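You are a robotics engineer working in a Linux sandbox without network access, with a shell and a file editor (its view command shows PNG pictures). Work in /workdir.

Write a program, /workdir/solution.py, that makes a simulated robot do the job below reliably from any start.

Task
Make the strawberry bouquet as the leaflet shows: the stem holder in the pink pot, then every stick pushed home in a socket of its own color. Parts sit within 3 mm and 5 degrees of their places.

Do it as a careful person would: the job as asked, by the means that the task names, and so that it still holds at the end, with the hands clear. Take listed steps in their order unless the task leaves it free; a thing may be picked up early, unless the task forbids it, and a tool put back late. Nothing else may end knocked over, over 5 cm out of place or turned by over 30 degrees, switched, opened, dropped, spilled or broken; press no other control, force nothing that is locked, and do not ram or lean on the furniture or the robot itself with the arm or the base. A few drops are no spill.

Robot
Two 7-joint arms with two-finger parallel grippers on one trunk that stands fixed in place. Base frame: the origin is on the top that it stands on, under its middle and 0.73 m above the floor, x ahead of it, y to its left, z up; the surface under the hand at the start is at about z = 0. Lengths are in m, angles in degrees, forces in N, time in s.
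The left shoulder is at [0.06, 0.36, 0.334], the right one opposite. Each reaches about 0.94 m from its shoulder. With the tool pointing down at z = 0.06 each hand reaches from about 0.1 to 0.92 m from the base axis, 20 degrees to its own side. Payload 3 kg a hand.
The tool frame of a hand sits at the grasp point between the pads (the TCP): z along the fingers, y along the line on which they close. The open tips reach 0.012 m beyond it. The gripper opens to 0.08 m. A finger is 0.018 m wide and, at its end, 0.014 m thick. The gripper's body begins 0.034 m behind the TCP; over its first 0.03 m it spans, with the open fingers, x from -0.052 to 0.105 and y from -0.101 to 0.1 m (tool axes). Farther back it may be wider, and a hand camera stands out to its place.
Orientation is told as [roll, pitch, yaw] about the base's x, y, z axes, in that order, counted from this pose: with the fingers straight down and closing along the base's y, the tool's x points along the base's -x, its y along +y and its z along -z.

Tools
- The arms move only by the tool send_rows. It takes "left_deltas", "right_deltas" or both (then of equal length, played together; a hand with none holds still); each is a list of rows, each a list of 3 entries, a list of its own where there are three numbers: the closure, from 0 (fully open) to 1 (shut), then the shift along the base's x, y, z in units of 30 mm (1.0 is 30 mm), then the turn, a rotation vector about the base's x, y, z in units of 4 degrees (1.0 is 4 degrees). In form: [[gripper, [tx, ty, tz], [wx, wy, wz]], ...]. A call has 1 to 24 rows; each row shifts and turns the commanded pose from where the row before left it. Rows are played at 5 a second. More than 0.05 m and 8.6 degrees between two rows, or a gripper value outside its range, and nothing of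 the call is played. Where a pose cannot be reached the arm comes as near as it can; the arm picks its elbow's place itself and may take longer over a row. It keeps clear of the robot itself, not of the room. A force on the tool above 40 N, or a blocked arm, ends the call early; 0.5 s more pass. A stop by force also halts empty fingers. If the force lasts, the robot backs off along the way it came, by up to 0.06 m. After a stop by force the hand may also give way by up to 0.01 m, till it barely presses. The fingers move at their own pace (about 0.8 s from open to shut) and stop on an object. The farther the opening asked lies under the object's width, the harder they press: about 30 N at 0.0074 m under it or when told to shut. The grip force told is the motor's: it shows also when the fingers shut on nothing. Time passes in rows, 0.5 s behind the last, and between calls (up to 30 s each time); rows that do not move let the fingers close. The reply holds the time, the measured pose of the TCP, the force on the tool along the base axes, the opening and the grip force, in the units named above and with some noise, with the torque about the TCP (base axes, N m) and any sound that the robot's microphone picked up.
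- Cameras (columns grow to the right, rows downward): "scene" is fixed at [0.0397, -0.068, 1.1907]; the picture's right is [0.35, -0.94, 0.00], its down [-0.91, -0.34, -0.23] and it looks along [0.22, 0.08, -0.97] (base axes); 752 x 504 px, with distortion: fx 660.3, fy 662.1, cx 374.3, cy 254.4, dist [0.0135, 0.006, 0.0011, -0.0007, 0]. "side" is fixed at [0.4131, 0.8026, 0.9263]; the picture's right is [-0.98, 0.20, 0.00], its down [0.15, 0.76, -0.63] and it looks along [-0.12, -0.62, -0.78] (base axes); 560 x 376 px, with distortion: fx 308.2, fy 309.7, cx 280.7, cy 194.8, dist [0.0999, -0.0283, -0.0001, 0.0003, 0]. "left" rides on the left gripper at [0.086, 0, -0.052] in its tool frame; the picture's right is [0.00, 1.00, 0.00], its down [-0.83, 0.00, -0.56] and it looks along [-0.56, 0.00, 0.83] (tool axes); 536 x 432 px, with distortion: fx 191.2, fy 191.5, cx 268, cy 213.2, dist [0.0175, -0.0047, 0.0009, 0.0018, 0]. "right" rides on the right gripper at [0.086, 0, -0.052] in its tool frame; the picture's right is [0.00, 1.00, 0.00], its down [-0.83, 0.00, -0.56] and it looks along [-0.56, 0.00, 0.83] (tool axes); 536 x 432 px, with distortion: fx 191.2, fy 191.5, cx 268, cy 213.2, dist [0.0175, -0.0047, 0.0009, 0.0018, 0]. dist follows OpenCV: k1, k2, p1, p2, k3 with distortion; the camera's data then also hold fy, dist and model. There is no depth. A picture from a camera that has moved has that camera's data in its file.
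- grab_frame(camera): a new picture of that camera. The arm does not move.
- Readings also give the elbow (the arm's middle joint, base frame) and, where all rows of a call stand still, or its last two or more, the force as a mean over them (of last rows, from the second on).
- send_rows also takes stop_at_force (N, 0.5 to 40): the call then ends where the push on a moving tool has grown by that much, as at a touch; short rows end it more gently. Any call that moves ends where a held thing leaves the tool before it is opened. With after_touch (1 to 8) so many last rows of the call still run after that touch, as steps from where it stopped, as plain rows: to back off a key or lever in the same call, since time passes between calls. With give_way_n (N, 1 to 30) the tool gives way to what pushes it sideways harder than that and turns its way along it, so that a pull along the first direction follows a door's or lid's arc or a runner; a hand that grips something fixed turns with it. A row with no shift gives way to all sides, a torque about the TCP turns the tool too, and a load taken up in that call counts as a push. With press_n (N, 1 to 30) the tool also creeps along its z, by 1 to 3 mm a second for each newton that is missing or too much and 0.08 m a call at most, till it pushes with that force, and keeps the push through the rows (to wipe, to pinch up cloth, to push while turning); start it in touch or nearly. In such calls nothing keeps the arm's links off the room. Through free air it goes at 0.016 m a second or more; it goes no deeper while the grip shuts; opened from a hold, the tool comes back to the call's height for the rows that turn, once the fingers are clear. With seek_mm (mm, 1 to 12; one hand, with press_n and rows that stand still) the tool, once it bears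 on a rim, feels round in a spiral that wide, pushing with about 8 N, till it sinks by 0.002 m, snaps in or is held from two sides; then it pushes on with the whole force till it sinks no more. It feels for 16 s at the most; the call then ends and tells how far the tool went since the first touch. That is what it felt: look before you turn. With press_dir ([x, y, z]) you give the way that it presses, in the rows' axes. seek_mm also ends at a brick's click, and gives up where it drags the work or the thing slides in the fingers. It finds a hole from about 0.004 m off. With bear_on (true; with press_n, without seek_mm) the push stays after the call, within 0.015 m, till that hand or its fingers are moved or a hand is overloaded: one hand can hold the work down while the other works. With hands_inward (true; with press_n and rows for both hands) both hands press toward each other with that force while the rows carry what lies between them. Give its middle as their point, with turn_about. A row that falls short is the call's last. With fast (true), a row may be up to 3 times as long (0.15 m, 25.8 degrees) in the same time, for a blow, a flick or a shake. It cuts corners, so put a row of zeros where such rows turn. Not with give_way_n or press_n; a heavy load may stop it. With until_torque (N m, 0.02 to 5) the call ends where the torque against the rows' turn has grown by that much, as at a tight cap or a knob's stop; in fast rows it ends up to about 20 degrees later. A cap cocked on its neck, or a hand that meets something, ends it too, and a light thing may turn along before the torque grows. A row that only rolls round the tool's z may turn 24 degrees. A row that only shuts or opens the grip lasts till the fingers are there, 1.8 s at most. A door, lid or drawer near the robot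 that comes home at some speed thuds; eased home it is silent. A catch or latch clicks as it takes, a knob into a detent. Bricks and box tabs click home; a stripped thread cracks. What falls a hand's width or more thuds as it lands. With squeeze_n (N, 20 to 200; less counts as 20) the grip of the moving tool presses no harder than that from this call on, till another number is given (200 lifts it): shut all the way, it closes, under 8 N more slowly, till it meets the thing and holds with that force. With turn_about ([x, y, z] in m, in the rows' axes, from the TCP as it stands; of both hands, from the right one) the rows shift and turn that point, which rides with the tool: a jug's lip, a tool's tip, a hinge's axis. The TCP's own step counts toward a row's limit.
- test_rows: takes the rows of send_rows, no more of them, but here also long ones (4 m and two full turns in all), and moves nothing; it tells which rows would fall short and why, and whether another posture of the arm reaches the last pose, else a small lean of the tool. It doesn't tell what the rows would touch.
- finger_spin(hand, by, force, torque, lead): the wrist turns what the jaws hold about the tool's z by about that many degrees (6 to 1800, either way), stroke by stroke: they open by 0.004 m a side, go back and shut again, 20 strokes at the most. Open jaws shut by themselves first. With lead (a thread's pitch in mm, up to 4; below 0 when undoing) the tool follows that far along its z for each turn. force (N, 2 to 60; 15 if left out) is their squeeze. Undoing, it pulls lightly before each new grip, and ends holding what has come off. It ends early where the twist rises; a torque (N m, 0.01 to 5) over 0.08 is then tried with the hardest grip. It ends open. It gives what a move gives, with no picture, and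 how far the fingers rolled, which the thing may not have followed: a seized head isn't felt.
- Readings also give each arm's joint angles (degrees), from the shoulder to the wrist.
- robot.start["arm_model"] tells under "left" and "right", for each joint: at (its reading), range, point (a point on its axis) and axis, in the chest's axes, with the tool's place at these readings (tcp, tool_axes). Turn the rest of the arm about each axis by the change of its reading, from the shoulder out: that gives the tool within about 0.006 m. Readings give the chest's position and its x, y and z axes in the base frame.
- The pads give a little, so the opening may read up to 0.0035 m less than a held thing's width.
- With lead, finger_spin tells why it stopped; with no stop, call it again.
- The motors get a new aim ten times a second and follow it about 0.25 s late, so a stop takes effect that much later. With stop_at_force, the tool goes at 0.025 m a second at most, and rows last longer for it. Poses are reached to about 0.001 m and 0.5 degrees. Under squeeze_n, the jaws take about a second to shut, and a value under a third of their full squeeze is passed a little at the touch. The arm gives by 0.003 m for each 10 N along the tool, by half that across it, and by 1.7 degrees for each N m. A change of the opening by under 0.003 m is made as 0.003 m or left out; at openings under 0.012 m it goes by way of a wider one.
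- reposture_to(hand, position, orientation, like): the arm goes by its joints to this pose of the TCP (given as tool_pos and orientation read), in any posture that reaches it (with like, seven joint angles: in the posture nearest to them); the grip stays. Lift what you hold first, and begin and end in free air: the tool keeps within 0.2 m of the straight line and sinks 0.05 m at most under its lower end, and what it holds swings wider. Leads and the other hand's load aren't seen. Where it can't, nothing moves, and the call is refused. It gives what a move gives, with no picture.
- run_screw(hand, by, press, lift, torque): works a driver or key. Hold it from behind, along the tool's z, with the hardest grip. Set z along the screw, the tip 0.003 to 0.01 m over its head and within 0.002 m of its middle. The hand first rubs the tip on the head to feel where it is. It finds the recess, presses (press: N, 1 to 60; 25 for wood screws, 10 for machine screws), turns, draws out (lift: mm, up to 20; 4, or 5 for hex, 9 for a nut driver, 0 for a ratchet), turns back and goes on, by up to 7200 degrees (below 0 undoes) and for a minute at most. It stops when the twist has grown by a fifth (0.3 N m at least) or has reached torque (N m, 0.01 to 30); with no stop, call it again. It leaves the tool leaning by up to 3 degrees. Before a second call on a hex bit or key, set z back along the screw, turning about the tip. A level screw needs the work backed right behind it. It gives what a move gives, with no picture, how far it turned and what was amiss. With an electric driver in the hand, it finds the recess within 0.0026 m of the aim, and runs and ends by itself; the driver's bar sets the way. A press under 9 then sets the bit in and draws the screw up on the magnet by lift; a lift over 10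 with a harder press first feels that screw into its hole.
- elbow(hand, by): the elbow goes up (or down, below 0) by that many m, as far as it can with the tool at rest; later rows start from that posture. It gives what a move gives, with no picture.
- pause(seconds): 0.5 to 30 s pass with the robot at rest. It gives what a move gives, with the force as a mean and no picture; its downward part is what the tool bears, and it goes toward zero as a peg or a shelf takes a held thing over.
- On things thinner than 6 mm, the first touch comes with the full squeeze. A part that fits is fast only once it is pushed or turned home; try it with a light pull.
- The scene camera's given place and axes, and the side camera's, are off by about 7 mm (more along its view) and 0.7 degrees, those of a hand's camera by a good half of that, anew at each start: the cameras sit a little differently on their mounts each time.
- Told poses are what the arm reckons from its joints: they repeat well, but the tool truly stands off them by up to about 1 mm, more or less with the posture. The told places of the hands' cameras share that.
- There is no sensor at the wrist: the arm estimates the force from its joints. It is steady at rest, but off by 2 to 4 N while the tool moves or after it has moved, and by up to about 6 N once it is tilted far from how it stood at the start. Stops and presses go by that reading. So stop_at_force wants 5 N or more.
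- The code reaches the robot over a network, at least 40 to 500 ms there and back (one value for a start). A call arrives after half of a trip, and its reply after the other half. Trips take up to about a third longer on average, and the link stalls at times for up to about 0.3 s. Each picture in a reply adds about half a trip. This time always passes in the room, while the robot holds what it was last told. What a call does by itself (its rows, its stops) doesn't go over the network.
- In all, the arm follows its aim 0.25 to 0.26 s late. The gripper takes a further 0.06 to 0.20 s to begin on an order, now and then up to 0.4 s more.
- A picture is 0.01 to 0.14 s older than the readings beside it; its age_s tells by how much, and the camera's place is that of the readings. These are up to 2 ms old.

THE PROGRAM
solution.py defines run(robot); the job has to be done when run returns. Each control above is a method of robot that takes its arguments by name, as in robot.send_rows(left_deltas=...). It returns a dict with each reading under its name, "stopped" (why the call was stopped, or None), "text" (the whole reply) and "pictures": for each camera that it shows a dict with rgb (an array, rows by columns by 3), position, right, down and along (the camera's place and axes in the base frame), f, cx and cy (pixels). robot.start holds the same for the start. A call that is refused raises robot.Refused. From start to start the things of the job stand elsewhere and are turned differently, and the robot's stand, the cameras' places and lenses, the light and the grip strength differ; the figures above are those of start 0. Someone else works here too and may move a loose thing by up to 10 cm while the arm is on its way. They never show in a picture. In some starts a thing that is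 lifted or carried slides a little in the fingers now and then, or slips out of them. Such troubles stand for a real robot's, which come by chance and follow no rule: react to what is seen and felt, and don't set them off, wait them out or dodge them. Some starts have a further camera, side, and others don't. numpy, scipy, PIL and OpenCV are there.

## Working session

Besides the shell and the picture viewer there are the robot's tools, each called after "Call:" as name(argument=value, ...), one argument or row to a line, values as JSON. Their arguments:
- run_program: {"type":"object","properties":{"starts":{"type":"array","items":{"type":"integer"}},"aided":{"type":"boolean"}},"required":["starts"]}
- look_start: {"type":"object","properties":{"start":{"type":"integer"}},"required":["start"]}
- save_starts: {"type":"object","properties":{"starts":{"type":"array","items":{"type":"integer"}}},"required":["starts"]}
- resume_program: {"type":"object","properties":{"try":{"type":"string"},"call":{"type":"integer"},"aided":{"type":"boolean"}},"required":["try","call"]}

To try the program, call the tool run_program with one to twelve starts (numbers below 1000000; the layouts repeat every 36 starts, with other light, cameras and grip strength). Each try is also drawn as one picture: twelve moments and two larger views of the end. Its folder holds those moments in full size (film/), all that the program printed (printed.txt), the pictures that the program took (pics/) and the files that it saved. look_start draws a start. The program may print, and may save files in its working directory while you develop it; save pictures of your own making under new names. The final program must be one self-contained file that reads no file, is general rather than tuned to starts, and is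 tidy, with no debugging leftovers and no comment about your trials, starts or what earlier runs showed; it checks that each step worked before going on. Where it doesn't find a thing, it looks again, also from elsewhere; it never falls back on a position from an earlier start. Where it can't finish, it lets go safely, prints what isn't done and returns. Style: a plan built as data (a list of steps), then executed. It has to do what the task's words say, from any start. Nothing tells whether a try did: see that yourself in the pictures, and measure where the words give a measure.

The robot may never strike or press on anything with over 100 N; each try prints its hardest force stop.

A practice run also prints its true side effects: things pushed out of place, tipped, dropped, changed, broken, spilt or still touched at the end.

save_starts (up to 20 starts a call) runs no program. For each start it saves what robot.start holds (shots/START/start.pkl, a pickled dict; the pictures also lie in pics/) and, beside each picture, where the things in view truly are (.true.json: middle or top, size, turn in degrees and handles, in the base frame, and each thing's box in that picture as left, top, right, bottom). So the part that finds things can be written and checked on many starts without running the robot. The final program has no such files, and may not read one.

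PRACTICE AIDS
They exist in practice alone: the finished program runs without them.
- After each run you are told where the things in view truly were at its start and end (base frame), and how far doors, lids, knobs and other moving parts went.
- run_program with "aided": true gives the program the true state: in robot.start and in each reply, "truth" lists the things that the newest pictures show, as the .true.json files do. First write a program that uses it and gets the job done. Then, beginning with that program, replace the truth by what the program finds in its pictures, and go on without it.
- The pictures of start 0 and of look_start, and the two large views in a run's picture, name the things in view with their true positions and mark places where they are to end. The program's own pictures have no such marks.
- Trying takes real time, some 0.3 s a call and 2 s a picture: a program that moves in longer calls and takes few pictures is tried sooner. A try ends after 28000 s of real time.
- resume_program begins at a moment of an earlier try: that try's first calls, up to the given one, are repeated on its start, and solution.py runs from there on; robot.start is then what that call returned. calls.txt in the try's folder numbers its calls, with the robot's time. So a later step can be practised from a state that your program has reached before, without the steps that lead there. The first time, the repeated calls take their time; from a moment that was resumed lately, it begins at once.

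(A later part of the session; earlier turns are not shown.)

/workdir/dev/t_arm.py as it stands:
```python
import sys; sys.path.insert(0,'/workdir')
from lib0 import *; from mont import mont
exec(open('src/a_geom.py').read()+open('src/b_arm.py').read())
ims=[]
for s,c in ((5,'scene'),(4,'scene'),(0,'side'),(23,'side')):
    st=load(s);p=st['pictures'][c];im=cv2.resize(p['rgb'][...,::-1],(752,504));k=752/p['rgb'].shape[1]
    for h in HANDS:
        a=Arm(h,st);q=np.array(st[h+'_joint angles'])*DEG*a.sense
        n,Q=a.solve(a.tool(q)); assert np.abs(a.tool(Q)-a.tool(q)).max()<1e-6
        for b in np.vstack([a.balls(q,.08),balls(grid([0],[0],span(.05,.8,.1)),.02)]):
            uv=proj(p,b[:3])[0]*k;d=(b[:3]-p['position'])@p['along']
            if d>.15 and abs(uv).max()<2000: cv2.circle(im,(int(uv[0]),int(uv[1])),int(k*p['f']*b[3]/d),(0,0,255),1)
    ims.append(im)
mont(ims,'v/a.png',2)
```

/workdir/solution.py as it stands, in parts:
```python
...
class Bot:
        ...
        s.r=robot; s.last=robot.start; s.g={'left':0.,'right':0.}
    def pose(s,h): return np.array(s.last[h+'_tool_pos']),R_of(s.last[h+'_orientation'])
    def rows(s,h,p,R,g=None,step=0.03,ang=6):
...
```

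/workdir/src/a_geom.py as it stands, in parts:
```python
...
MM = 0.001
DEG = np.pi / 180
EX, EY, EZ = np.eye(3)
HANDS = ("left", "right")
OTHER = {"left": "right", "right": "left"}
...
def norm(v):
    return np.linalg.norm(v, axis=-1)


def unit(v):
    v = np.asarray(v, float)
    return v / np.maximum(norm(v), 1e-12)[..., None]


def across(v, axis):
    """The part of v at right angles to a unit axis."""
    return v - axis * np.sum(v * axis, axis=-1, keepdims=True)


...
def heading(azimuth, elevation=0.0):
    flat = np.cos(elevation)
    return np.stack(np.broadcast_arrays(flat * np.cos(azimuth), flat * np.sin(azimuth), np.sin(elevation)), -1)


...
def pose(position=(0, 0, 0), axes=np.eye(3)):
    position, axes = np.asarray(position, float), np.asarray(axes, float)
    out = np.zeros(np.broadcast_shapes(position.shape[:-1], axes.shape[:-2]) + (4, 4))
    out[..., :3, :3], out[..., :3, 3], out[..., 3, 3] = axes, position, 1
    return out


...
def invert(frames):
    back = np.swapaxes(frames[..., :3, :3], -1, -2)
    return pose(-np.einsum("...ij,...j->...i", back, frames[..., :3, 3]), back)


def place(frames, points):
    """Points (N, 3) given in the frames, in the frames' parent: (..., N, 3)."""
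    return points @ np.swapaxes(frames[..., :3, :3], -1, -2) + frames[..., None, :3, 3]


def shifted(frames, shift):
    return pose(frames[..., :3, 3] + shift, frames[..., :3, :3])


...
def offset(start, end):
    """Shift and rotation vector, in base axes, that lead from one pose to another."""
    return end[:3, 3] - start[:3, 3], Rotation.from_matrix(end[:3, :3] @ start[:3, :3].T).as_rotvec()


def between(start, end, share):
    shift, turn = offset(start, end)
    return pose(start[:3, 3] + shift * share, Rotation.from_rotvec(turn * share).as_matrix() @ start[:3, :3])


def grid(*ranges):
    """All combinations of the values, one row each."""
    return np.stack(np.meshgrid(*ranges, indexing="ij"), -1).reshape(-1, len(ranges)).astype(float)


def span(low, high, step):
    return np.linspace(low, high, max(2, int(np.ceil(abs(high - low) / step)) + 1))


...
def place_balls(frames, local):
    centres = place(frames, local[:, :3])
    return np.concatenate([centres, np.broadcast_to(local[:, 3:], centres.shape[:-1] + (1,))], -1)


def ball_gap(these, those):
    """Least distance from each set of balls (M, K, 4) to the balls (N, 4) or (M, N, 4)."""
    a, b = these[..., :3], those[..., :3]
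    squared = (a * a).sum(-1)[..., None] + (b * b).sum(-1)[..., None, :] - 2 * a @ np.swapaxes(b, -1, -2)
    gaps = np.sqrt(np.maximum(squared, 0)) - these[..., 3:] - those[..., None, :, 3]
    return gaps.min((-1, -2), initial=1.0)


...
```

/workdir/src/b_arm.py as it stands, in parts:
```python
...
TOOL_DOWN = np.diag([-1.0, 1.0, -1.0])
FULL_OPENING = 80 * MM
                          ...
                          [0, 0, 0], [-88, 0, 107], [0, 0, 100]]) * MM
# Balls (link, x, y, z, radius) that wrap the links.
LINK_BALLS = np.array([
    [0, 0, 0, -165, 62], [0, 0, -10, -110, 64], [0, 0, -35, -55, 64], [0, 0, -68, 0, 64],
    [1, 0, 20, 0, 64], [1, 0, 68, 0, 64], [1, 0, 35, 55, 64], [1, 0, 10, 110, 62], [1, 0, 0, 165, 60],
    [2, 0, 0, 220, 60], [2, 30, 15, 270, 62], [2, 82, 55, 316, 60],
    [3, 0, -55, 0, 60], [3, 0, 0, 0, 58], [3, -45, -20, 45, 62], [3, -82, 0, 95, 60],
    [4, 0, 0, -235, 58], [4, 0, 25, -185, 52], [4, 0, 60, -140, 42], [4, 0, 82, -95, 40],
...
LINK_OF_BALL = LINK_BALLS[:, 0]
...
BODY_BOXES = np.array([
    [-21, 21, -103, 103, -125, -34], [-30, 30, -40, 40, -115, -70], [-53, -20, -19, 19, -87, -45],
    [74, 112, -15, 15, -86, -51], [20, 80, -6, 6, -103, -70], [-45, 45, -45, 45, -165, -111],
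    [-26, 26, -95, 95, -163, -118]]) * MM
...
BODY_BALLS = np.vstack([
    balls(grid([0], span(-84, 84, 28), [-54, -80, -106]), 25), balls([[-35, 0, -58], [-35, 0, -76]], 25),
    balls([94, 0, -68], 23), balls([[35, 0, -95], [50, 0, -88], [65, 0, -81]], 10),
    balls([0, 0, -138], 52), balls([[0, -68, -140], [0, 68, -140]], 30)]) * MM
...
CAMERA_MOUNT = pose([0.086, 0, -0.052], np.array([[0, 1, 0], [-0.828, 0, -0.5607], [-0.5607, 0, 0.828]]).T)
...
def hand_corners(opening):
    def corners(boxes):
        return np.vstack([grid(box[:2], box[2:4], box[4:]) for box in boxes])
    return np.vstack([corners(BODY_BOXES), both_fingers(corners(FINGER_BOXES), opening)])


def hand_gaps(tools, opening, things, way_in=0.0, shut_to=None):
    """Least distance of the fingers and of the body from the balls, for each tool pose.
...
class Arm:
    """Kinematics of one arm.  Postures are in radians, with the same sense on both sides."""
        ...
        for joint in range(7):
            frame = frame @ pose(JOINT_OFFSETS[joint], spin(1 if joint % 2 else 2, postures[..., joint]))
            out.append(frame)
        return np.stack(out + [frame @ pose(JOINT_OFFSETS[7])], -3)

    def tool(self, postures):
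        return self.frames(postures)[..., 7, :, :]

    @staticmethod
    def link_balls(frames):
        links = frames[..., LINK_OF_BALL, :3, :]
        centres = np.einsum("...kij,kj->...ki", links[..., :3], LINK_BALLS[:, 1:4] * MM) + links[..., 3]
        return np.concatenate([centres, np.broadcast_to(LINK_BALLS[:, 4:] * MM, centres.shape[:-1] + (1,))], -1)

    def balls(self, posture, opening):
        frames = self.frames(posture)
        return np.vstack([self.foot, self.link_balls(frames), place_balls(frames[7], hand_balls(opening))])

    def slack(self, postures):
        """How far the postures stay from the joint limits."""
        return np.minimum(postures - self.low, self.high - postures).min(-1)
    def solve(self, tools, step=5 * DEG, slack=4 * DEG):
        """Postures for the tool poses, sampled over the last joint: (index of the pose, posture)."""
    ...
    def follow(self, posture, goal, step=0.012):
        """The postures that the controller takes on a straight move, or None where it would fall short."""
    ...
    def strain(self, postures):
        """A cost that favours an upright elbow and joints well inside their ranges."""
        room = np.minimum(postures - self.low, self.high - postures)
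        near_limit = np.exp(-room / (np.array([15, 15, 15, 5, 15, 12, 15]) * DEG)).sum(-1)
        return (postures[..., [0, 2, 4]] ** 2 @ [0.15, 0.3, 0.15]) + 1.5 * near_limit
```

View /workdir/v/a.png

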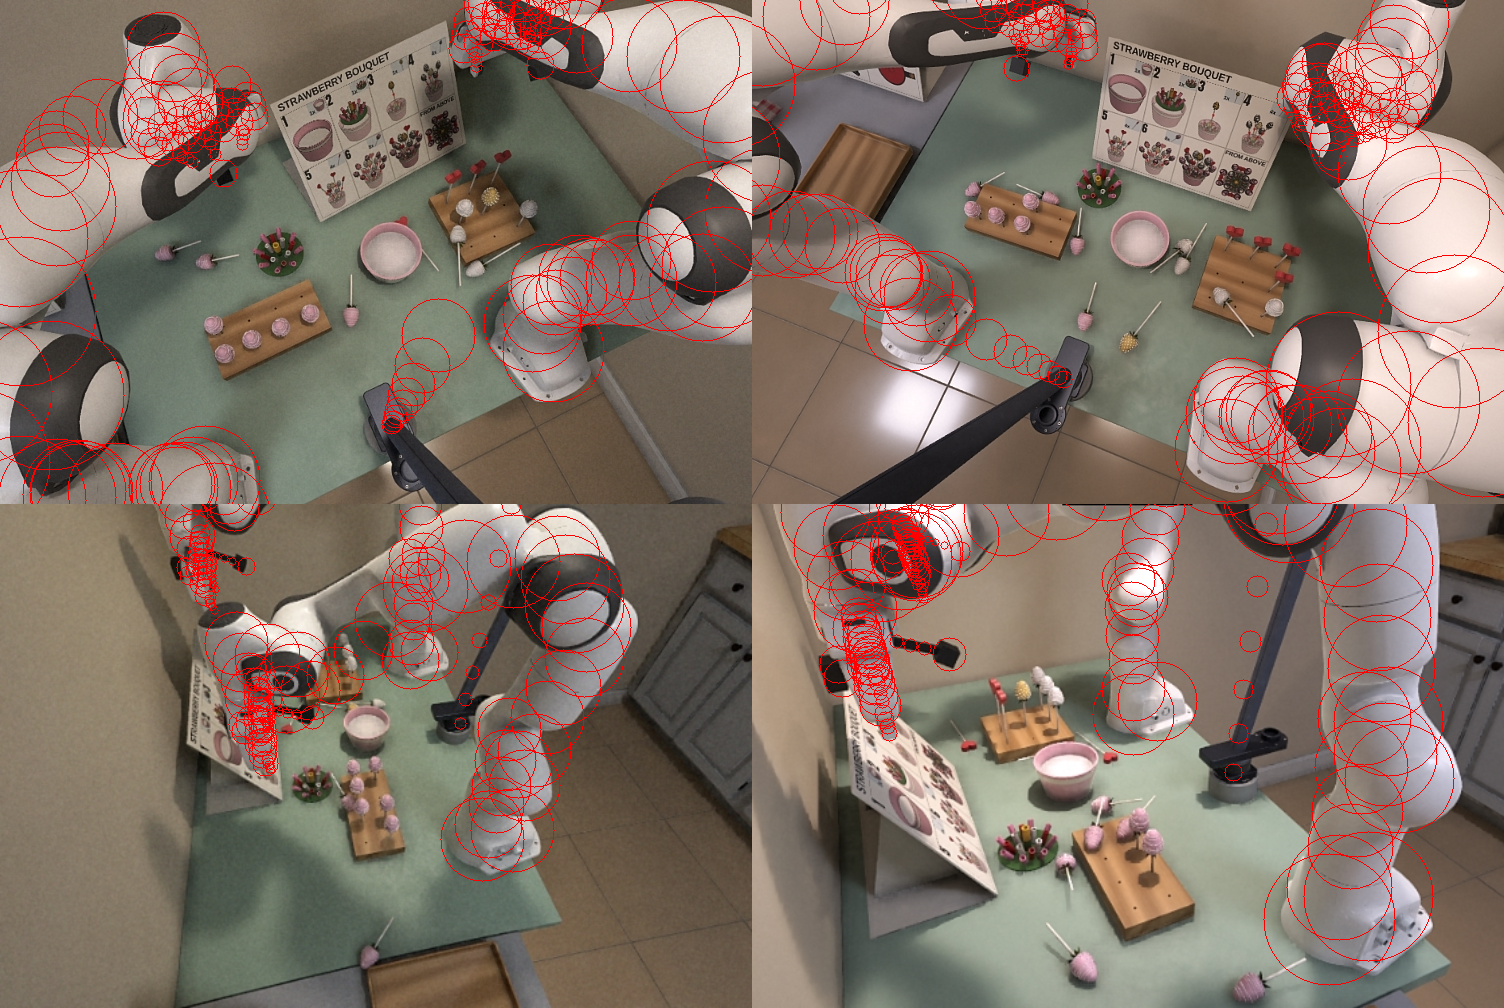

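```bash
cd /workdir; python3 - <<'E'
s=open('src/b_arm.py').read()
s=s.replace('''    @staticmethod
    def link_balls(frames):
        links = frames[..., LINK_OF_BALL, :3, :]
        centres = np.einsum("...kij,kj->...ki", links[..., :3], LINK_BALLS[:, 1:4] * MM) + links[..., 3]
''','''    def link_balls(self, frames):
        links = frames[..., LINK_OF_BALL, :3, :]
        local = LINK_BALLS[:, 1:4] * MM * [1, self.sense[0], 1]
        centres = np.einsum("...kij,kj->...ki", links[..., :3], local) + links[..., 3]
''').replace("# Balls (link, x, y, z, radius) that wrap the links.","# Balls (link, x, y, z, radius) that wrap the links of the right arm; the left is its mirror image.")
open('src/b_arm.py','w').write(s)
s=open('dev/t_arm.py').read()
s=s.replace("balls(grid([0],[0],span(.05,.8,.1)),.02)","balls(np.linspace([0,0,.1],[-.17,0,.8],8),.022),balls(np.linspace([-.07,0,.065],[.06,0,.065],4),.035)").replace("(4,'scene')","(13,'scene')").replace("(0,'side')","(12,'scene')")
open('dev/t_arm.py','w').write(s)
E
python3 dev/t_arm.py
cat > src/e_motion.py <<'E'
# ---------------------------------------------------------------------------- keeping clear

POLE = np.vstack([balls(np.linspace([0, 0, 0.1], [-0.17, 0, 0.8], 24), 0.028),
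                  balls(np.linspace([-0.07, 0, 0.06], [0.06, 0, 0.06], 8), 0.04), balls([0, 0, 0.02], 0.055)])
LINK_MARGIN = 15 * MM


class Clearance:
    """Tells how clear one arm, with what it holds, stays of the table's things and the other arm."""

    def __init__(self, arm, table, things, opening, other_arm=None, held=None):
        self.arm, self.table, self.opening, self.held = arm, table, opening, held
        self.things = things
        self.bulky = np.vstack([POLE] if other_arm is None else [POLE, other_arm])
        self.tree = cKDTree(things[:, :3])
        self.corners = hand_corners(opening)

    def near(self, points, reach):
        low, high = points.reshape(-1, 3).min(0) - reach, points.reshape(-1, 3).max(0) + reach
        things = np.vstack([self.things, self.bulky])
        return things[((things[:, :3] > low - things[:, 3:]) & (things[:, :3] < high + things[:, 3:])).all(1)]

    def to_things(self, some):
        distance, index = self.tree.query(some[..., :3], k=2, distance_upper_bound=some[..., 3].max() + 0.07)
        radius = np.append(self.things[:, 3], 0)[index]
        return np.minimum((distance - radius).min(-1) - some[..., 3], 0.05).min(-1)

    def hand(self, tools, way_in=0.0, shut_to=None):
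        """Gaps of the fingers and of the gripper's body."""
        corners = place(tools, self.corners)
        fingers, body = hand_gaps(tools, self.opening, self.near(corners, 0.04 + way_in), way_in, shut_to)
        fixed, split = self.table.fixed_gap(corners), 8 * len(BODY_BOXES)
        return np.minimum(fingers, fixed[:, split:].min(1)), np.minimum(body, fixed[:, :split].min(1))

    def load(self, tools):
        """Gap of the held thing."""
        if self.held is None:
            return np.ones(len(tools))
        held = place_balls(tools, self.held)
        fixed = (self.table.fixed_gap(held[..., :3]) - held[..., 3]).min(-1)
        return np.minimum(np.minimum(self.to_things(held), ball_gap(held, self.bulky)), fixed)

    def links(self, postures):
        """Gap of the arm's links, less the margin that they need."""
        frames = self.arm.frames(postures)
        links = self.arm.link_balls(frames)
        moving = links[:, LINK_OF_BALL >= 2]
        hand = place_balls(frames[:, 7], BODY_BALLS[::2] if self.held is None
                           else np.vstack([BODY_BALLS[::2], self.held[::3]]))
        trunk = np.concatenate([links[:, LINK_OF_BALL <= 1], np.broadcast_to(self.arm.foot, (len(links), 3, 4))], 1)
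        return np.min([self.to_things(moving), ball_gap(moving, self.bulky),
                       (self.table.fixed_gap(moving[..., :3]) - moving[..., 3]).min(-1),
                       ball_gap(np.concatenate([links[:, -9:], hand], 1), trunk) + 8 * MM,
                       ball_gap(hand, links[:, 9:17])], 0) - LINK_MARGIN

    def free(self, postures):
        """The least of all gaps, for postures in free air."""
        tools = self.arm.tool(postures)
        return np.min([*self.hand(tools), self.load(tools), self.links(postures) + LINK_MARGIN], 0)

    def postures_for(self, tools, near=None, step=5 * DEG):
        """For each reachable tool pose its best clear posture: (index of the pose, posture, cost)."""
        index, postures = self.arm.solve(tools, step)
        cost = self.arm.strain(postures)
        if near is not None:
            cost = cost + 0.05 * ((postures - near) ** 2).sum(1)
        order = np.lexsort((cost, index))
        index, postures, cost = index[order], postures[order], cost[order]
        rank = np.arange(len(index)) - np.searchsorted(index, index)
        keep, unsolved = np.zeros(len(index), bool), np.ones(len(index), bool)
        for tried in (rank < 2, (rank >= 2) & (rank % 3 == 1) & (rank < 60)):
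            tried = np.nonzero(tried & unsolved)[0]
            if len(tried):
                gap = self.links(postures[tried])
                keep[tried] = gap > 0
                cost[tried] += np.exp(-np.maximum(gap, 0) / 0.01)
                unsolved = ~np.isin(index, index[keep])
        order = np.lexsort((cost, index))
        order = order[keep[order]]
        best = order[np.unique(index[order], return_index=True)[1]]
        return index[best], postures[best], cost[best]

    def route(self, start, goal, margin=0.022):
        """Waypoints, the goal last, between which the joints can move evenly; None if none are found."""
        ends = np.array([start, goal])
        end_gaps, end_balls = np.maximum(self.free(ends), 0), self.probes(ends)

        def passable(a, b):
            length = norm(np.diff(self.probes(np.linspace(a, b, 5)), axis=0)).max(-1).sum()
            postures = np.linspace(a, b, int(length / 0.02) + 3)
            for some in (postures[2:-1:4], postures[1:-1]):
                if len(some):
                    away = norm(self.probes(some)[:, None] - end_balls).max(-1)
                    needed = np.minimum((0.8 * end_gaps - MM + 0.15 * away).min(1), margin)
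                    if (self.free(some) < needed).any():
                        return False
            return True

        if passable(start, goal):
            return [goal]
        random = np.random.default_rng(0)
        trees = [[(start, None)], [(goal, None)]]
        raised = [self.follow_up(end, height) for height in (0.06, 0.13) for end in ends]
        samples = [q for q in raised if q is not None] + [rest_posture(self.arm)]
        for attempt in range(260):
            if attempt < len(samples):
                sample = samples[attempt]
            else:
                centre = (start + (goal - start) * random.random(7), ends[attempt % 2], samples[-1])[attempt % 3]
                sample = np.clip(centre + random.normal(0, random.uniform(0.1, 0.7), 7),
                                 self.arm.low + 5 * DEG, self.arm.high - 5 * DEG)
            if self.free(sample[None])[0] < (0.005 if attempt < len(samples) else margin):
                continue
            joined = 0
            for tree in trees:
                nearest = np.argsort([norm(node - sample) for node, _ in tree])[:2]
                parent = next((i for i in nearest if passable(tree[i][0], sample)), None)
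                if parent is not None:
                    tree.append((sample, parent))
                    joined += 1
            if joined == 2:
                path = self.branch(trees[0])[::-1] + self.branch(trees[1])[1:]
                short = [0]
                while short[-1] < len(path) - 1:
                    short.append(next(j for j in range(len(path) - 1, short[-1], -1)
                                      if j == short[-1] + 1 or passable(path[short[-1]], path[j])))
                return [path[j] for j in short[1:]]
        return None

    def probes(self, postures):
        """A few points of the arm, to measure how far it moves."""
        frames = self.arm.frames(postures)
        tips = place(frames[:, 7], np.array([[0, 0, 0.1], [0.1, 0, -0.06], [0, 0.1, -0.06], [0, -0.1, -0.06]]))
        return np.concatenate([frames[:, [3, 4], :3, 3], tips], 1)

    def follow_up(self, posture, height):
        trail = self.arm.follow(posture, shifted(self.arm.tool(posture), EZ * height), step=0.03)
        return None if trail is None else trail[-1]

    @staticmethod
    def branch(tree):
        nodes, index = [], len(tree) - 1
        while index is not None:
            node, index = tree[index]
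            nodes.append(node)
        return nodes


def rest_posture(arm):
    """Hand pointing down, high above the arm's own side of the table."""
    turn = 8 * DEG if arm.name == "right" else 12 * DEG
    return np.array([turn, -22 * DEG, 0, 127 * DEG, 0, 75 * DEG, turn])


# ---------------------------------------------------------------------------- driving the robot

class Hand:
    """One arm of the robot: its commanded pose, its grip and its camera."""

    def __init__(self, driver, name):
        self.driver, self.name = driver, name
        self.arm = Arm(name, driver.robot.start)
        self.aim = self.tool
        self.closure = 1 - self.opening / FULL_OPENING
        self.lens_error = np.zeros(6)

    def reading(self, key):
        return np.array(self.driver.readings[f"{self.name}_{key}"], float)

    @property
    def tool(self):
        turn = Rotation.from_euler("xyz", self.reading("orientation"), degrees=True)
        return pose(self.reading("tool_pos"), turn.as_matrix() @ TOOL_DOWN)

    @property
    def posture(self):
        return self.reading("joint angles") * DEG * self.arm.sense

    @property
    def opening(self):
        return float(self.reading("opening"))

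    def balls(self):
        return self.arm.balls(self.posture, self.opening)

    def send(self, rows, **options):
        rows = [[float(np.clip(self.closure, 0, 1)), (shift / 0.03).tolist(), (turn / (4 * DEG)).tolist()]
                for shift, turn in rows]
        return self.driver.call("send_rows", **{f"{self.name}_deltas": rows}, **options)

    def move(self, goal, step=0.015, **options):
        """A straight move.  Returns why it stopped early, or None."""
        start = self.aim
        shift, turn = offset(start, goal)
        count = int(np.ceil(max(norm(shift) / step, norm(turn) / (5 * DEG), 1)))
        for first in range(0, count, 24):
            stopped = self.send([(shift / count, turn / count)] * min(24, count - first), **options)
            if stopped:
                share = (self.tool[:3, 3] - start[:3, 3]) @ shift / max(shift @ shift, 1e-12)
                self.aim = between(start, goal, share) if "row's line" in stopped else self.tool
                return stopped
        self.aim = goal
        return None

    def grip(self, opening, squeeze=200):
        self.closure = 1 - opening / FULL_OPENING
        return self.send([(np.zeros(3), np.zeros(3))], squeeze_n=squeeze)

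    def swing(self, posture):
        """An even move of the joints, in parts short enough to stay near a straight line."""
        start = self.posture
        for parts in range(1, 12):
            steps = np.linspace(start, posture, 8 * parts + 1)
            points = self.arm.tool(steps)[:, :3, 3]
            arcs = np.array([points[8 * i:8 * i + 9] for i in range(parts)])
            bulge = norm(arcs - np.linspace(arcs[:, 0], arcs[:, -1], 9, axis=1)).max()
            dip = (arcs[:, [0, -1], 2].min(1) - arcs[..., 2].min(1)).max()
            if bulge < 0.08 and dip < 0.025 and np.abs(posture - start).max() < parts * 100 * DEG:
                break
        for target in steps[8::8]:
            tool = self.arm.tool(target)
            turn = Rotation.from_matrix(tool[:3, :3] @ TOOL_DOWN).as_euler("xyz", degrees=True)
            stopped = self.driver.call("reposture_to", hand=self.name, position=tool[:3, 3].tolist(),
                                       orientation=turn.tolist(), like=(target / DEG * self.arm.sense).tolist())
            self.aim = self.tool if stopped else tool
            if stopped:
                return stopped
            if np.abs(self.posture - target).max() > 15 * DEG:
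                return "the arm took another posture"
        return None


class Driver:
    def __init__(self, robot):
        self.robot, self.readings = robot, robot.start
        self.hands = {name: Hand(self, name) for name in HANDS}

    def call(self, control, **arguments):
        try:
            self.readings = getattr(self.robot, control)(**arguments)
        except self.robot.Refused as refusal:
            return f"refused: {refusal}"
        return self.readings["stopped"]
E
cat > dev/survey0.py <<'E'
class T0:
    def fixed_gap(s,P): return np.min([P[...,2],P[...,1]+.53,.72-P[...,0]],0)
def camera_tool(at,target,yaw):
    along=unit(np.array(target)-at); down=unit(across(heading(yaw),along))
    return pose(at,np.stack([np.cross(down,along),down,along],1))@invert(CAMERA_MOUNT)
VIEWS={'left':[((.42,.52,.30),(.44,.56,0),-10),((.28,.48,.30),(.28,.50,0),20),((.27,.31,.29),(.27,.31,0),0),((.42,.30,.30),(.43,.30,0),-50),((.40,.12,.30),(.42,.12,0),-80),((.24,.14,.29),(.24,.14,0),-30),((.33,.0,.29),(.35,0,0),30)],
'right':[((.42,-.37,.30),(.44,-.43,0),10),((.27,-.36,.30),(.27,-.40,0),0),((.24,-.20,.29),(.24,-.20,0),25),((.42,-.20,.30),(.43,-.20,0),60),((.39,-.02,.30),(.42,.0,0),90),((.22,-.04,.29),(.22,-.04,0),40),((.33,.08,.29),(.37,.08,0),-20)]}
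def run(robot):
    import pickle,time
    d=Driver(robot); out=[]
    things=np.vstack([balls(grid(span(.22,.42,.02),span(-.52,.5,.02),[.155]),.01),balls([[x,y,(x-.47)*1.5] for x in span(.47,.65,.02) for y in span(-.4,.35,.02)],.01)])
    def go(h,q):
        H=d.hands[h];c=Clearance(H.arm,T0(),things,.08,d.hands[OTHER[h]].balls())
        r=c.route(H.posture,q)
        if r is None: print('no route',h); return False
        for w in r:
            s=H.swing(w)
            if s: print('STOP',s)
        return True
    for h in HANDS: go(h,rest_posture(d.hands[h].arm))
    for h in HANDS:
        H=d.hands[h]
        for at,tg,yaw in VIEWS[h]:
            c=Clearance(H.arm,T0(),things,.08,d.hands[OTHER[h]].balls())
            T=camera_tool(np.array(at),tg,yaw*DEG)
            i,q,_=c.postures_for(T[None],H.posture)
            if not len(i) or c.free(q)[0]<.005: print('no posture',h,at,len(i) and c.free(q)); continue
            if go(h,q[0]) and not getattr(robot,'fake',0): out.append((h,robot.grab_frame(camera=h)['pictures'][h],{k:v for k,v in d.readings.items() if k not in('pictures','truth')}))
        go(h,rest_posture(H.arm))
    if not getattr(robot,'fake',0): pickle.dump((robot.start,out),open('survey.pkl','wb'))
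E
cat > dev/fake0.py <<'E'
import sys,time; sys.path.insert(0,'/workdir')
from lib0 import load
exec(open('solution.py').read())
class Fake:
    fake=1
    class Refused(Exception): pass
    def __init__(s,k): s.start=load(k); s.r=dict(s.start); s.n=0
    def reposture_to(s,hand,position,orientation,like):
        s.r=dict(s.r); s.r[hand+'_tool_pos']=position; s.r[hand+'_orientation']=orientation; s.r[hand+'_joint angles']=like; s.n+=1; print(hand,np.round(position,2),np.round(like)); return s.r
t=time.time();f=Fake(23);run(f);print(f.n,time.time()-t)
E
cat src/a_geom.py src/b_arm.py src/e_motion.py dev/survey0.py > solution.py; python3 dev/fake0.py
```

```text
Traceback (most recent call last):
  File "/workdir/dev/fake0.py", line 10, in <module>
    t=time.time();f=Fake(23);run(f);print(f.n,time.time()-t)
                             ~~~^^^
  File "<string>", line 569, in run
  File "<string>", line 563, in go
  File "<string>", line 405, in route
  File "<string>", line 395, in passable
  File "<string>", line 440, in probes
ValueError: all the input array dimensions except for the concatenation axis must match exactly, but along dimension 0, the array at index 0 has size 2 and the array at index 1 has size 5
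```

View /workdir/v/a.png

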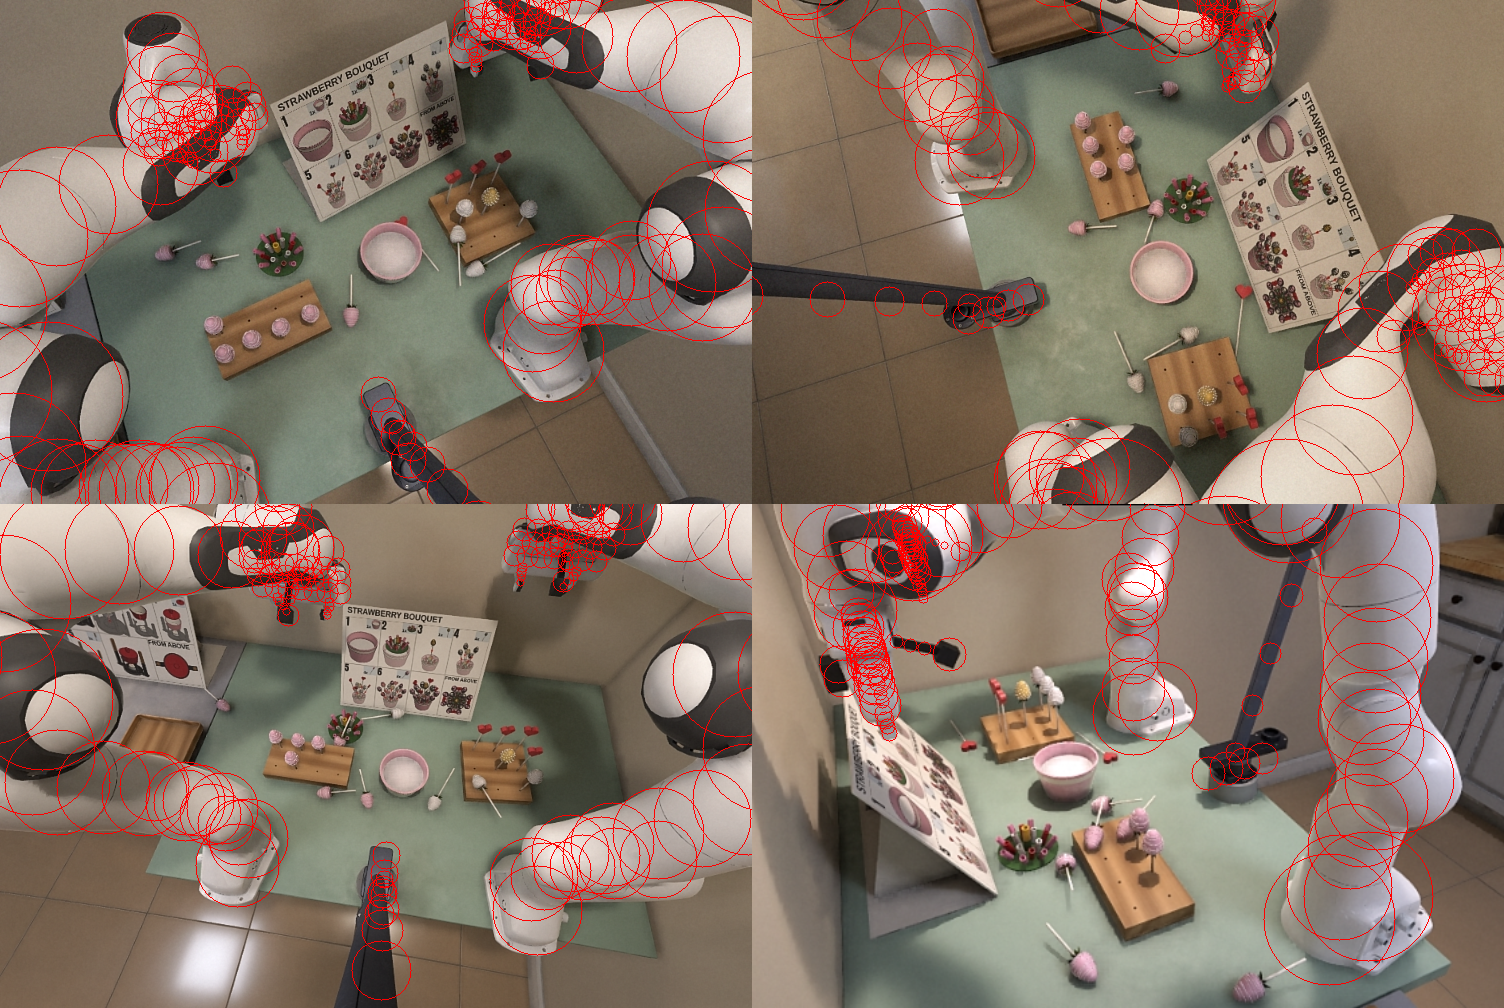

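```bash
cd /workdir && ls -la . src dev && cat src/a_geom.py
```

```text
.:
total 112
drwxr-xr-x  9 agent agent  4096 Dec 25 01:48 .
drwxr-xr-x 22 root  root   4096 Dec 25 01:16 ..
-rw-r--r--  1 agent agent  2010 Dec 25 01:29 base_ex.py
drwxr-xr-x  2 agent agent  4096 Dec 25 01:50 dev
-rw-r--r--  1 agent agent   956 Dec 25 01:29 ex1.py
-rw-r--r--  1 agent agent  2648 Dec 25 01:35 ex2.py
-rw-r--r--  1 agent agent  1222 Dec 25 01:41 ex3.py
-rw-r--r--  1 agent agent  1122 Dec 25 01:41 ex_common.py
-rw-r--r--  1 agent agent  1389 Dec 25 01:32 fit1.py
-rw-r--r--  1 agent agent  4026 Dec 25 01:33 fit2.py
-rw-r--r--  1 agent agent  2556 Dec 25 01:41 kin.py
-rw-r--r--  1 agent agent  1202 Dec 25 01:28 lib0.py
-rw-r--r--  1 agent agent   982 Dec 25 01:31 mont.py
drwxr-xr-x  2 agent agent  4096 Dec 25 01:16 pics
-rw-r--r--  1 agent agent   843 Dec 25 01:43 rect.py
drwxr-xr-x  6 agent agent  4096 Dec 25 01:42 runs
drwxr-xr-x 38 agent agent  4096 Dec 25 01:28 shots
-rw-r--r--  1 agent agent 27796 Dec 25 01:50 solution.py
drwxr-xr-x  2 agent agent  4096 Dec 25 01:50 src
drwxr-xr-x  3 agent agent  4096 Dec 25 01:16 start0
drwxr-xr-x  2 agent agent  4096 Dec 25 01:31 v

dev:
total 20
drwxr-xr-x 2 agent agent 4096 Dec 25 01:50 .
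drwxr-xr-x 9 agent agent 4096 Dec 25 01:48 ..
-rw-r--r-- 1 agent agent  531 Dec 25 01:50 fake0.py
-rw-r--r-- 1 agent agent 1996 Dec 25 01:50 survey0.py
-rw-r--r-- 1 agent agent  860 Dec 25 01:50 t_arm.py

src:
total 40
drwxr-xr-x 2 agent agent  4096 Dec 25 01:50 .
drwxr-xr-x 9 agent agent  4096 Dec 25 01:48 ..
-rw-r--r-- 1 agent agent  4841 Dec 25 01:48 a_geom.py
-rw-r--r-- 1 agent agent  9228 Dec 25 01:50 b_arm.py
-rw-r--r-- 1 agent agent 11731 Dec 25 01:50 e_motion.py
"""Builds the strawberry bouquet: the stem holder into the pot, then every stick into its socket.

The hand cameras survey the table and a model of it is kept up to date.  For each stick a short
list of steps (pick, hand over, insert) is planned against that model and then carried out; every
step is checked by sight or by feel, and a step that fails leads to a new look and a new plan.
"""
import itertools
from dataclasses import dataclass, field, replace
from functools import cached_property

import cv2
import numpy as np
from scipy import ndimage, optimize
from scipy.spatial import cKDTree
from scipy.spatial.transform import Rotation

MM = 0.001
DEG = np.pi / 180
EX, EY, EZ = np.eye(3)
HANDS = ("left", "right")
OTHER = {"left": "right", "right": "left"}


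class Setback(Exception):
    """A step did not work out; the table has to be looked at again."""


# ---------------------------------------------------------------------------- geometry
# Poses are 4 x 4 matrices; most helpers take whole stacks of them.

def norm(v):
    return np.linalg.norm(v, axis=-1)


def unit(v):
    v = np.asarray(v, float)
    return v / np.maximum(norm(v), 1e-12)[..., None]


def across(v, axis):
    """The part of v at right angles to a unit axis."""
    return v - axis * np.sum(v * axis, axis=-1, keepdims=True)


def angle_between(a, b):
    return np.arccos(np.clip(np.sum(unit(a) * unit(b), axis=-1), -1, 1))


def heading(azimuth, elevation=0.0):
    flat = np.cos(elevation)
    return np.stack(np.broadcast_arrays(flat * np.cos(azimuth), flat * np.sin(azimuth), np.sin(elevation)), -1)


def spin(axis, angle):
    """Rotation matrices about coordinate axis 0, 1 or 2."""
    i, j = (axis + 1) % 3, (axis + 2) % 3
    out = np.zeros(np.shape(angle) + (3, 3))
    out[..., axis, axis] = 1
    out[..., i, i] = out[..., j, j] = np.cos(angle)
    out[..., j, i] = np.sin(angle)
    out[..., i, j] = -out[..., j, i]
    return out


def pose(position=(0, 0, 0), axes=np.eye(3)):
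    position, axes = np.asarray(position, float), np.asarray(axes, float)
    out = np.zeros(np.broadcast_shapes(position.shape[:-1], axes.shape[:-2]) + (4, 4))
    out[..., :3, :3], out[..., :3, 3], out[..., 3, 3] = axes, position, 1
    return out


def axes_from(z, x_hint=(0.6, 0.48, 0.64)):
    z = unit(z)
    x = unit(across(np.asarray(x_hint, float), z))
    return np.stack(np.broadcast_arrays(x, np.cross(z, x), z), -1)


def invert(frames):
    back = np.swapaxes(frames[..., :3, :3], -1, -2)
    return pose(-np.einsum("...ij,...j->...i", back, frames[..., :3, 3]), back)


def place(frames, points):
    """Points (N, 3) given in the frames, in the frames' parent: (..., N, 3)."""
    return points @ np.swapaxes(frames[..., :3, :3], -1, -2) + frames[..., None, :3, 3]


def shifted(frames, shift):
    return pose(frames[..., :3, 3] + shift, frames[..., :3, :3])


def twisted(frame, twist):
    """The frame moved by (shift, rotation vector), both in its own axes."""
    return frame @ pose(twist[:3], Rotation.from_rotvec(twist[3:]).as_matrix())


def offset(start, end):
    """Shift and rotation vector, in base axes, that lead from one pose to another."""
    return end[:3, 3] - start[:3, 3], Rotation.from_matrix(end[:3, :3] @ start[:3, :3].T).as_rotvec()


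def between(start, end, share):
    shift, turn = offset(start, end)
    return pose(start[:3, 3] + shift * share, Rotation.from_rotvec(turn * share).as_matrix() @ start[:3, :3])


def grid(*ranges):
    """All combinations of the values, one row each."""
    return np.stack(np.meshgrid(*ranges, indexing="ij"), -1).reshape(-1, len(ranges)).astype(float)


def span(low, high, step):
    return np.linspace(low, high, max(2, int(np.ceil(abs(high - low) / step)) + 1))


def balls(centres, radius):
    """Rows of (x, y, z, radius)."""
    centres = np.reshape(centres, (-1, 3))
    return np.column_stack([centres, np.broadcast_to(radius, len(centres))])


def place_balls(frames, local):
    centres = place(frames, local[:, :3])
    return np.concatenate([centres, np.broadcast_to(local[:, 3:], centres.shape[:-1] + (1,))], -1)


def ball_gap(these, those):
    """Least distance from each set of balls (M, K, 4) to the balls (N, 4) or (M, N, 4)."""
    a, b = these[..., :3], those[..., :3]
    squared = (a * a).sum(-1)[..., None] + (b * b).sum(-1)[..., None, :] - 2 * a @ np.swapaxes(b, -1, -2)
    gaps = np.sqrt(np.maximum(squared, 0)) - these[..., 3:] - those[..., None, :, 3]
    return gaps.min((-1, -2), initial=1.0)


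def box_gap(x, y, z, box):
    """Signed distance from points to the box (x0, x1, y0, y1, z0, z1)."""
    d = [np.abs(v - (lo + hi) / 2) - (hi - lo) / 2 for v, lo, hi in zip((x, y, z), box[::2], box[1::2])]
    outside = np.sqrt(sum(np.maximum(v, 0) ** 2 for v in d))
    return outside + np.minimum(np.maximum(np.maximum(d[0], d[1]), d[2]), 0)
```

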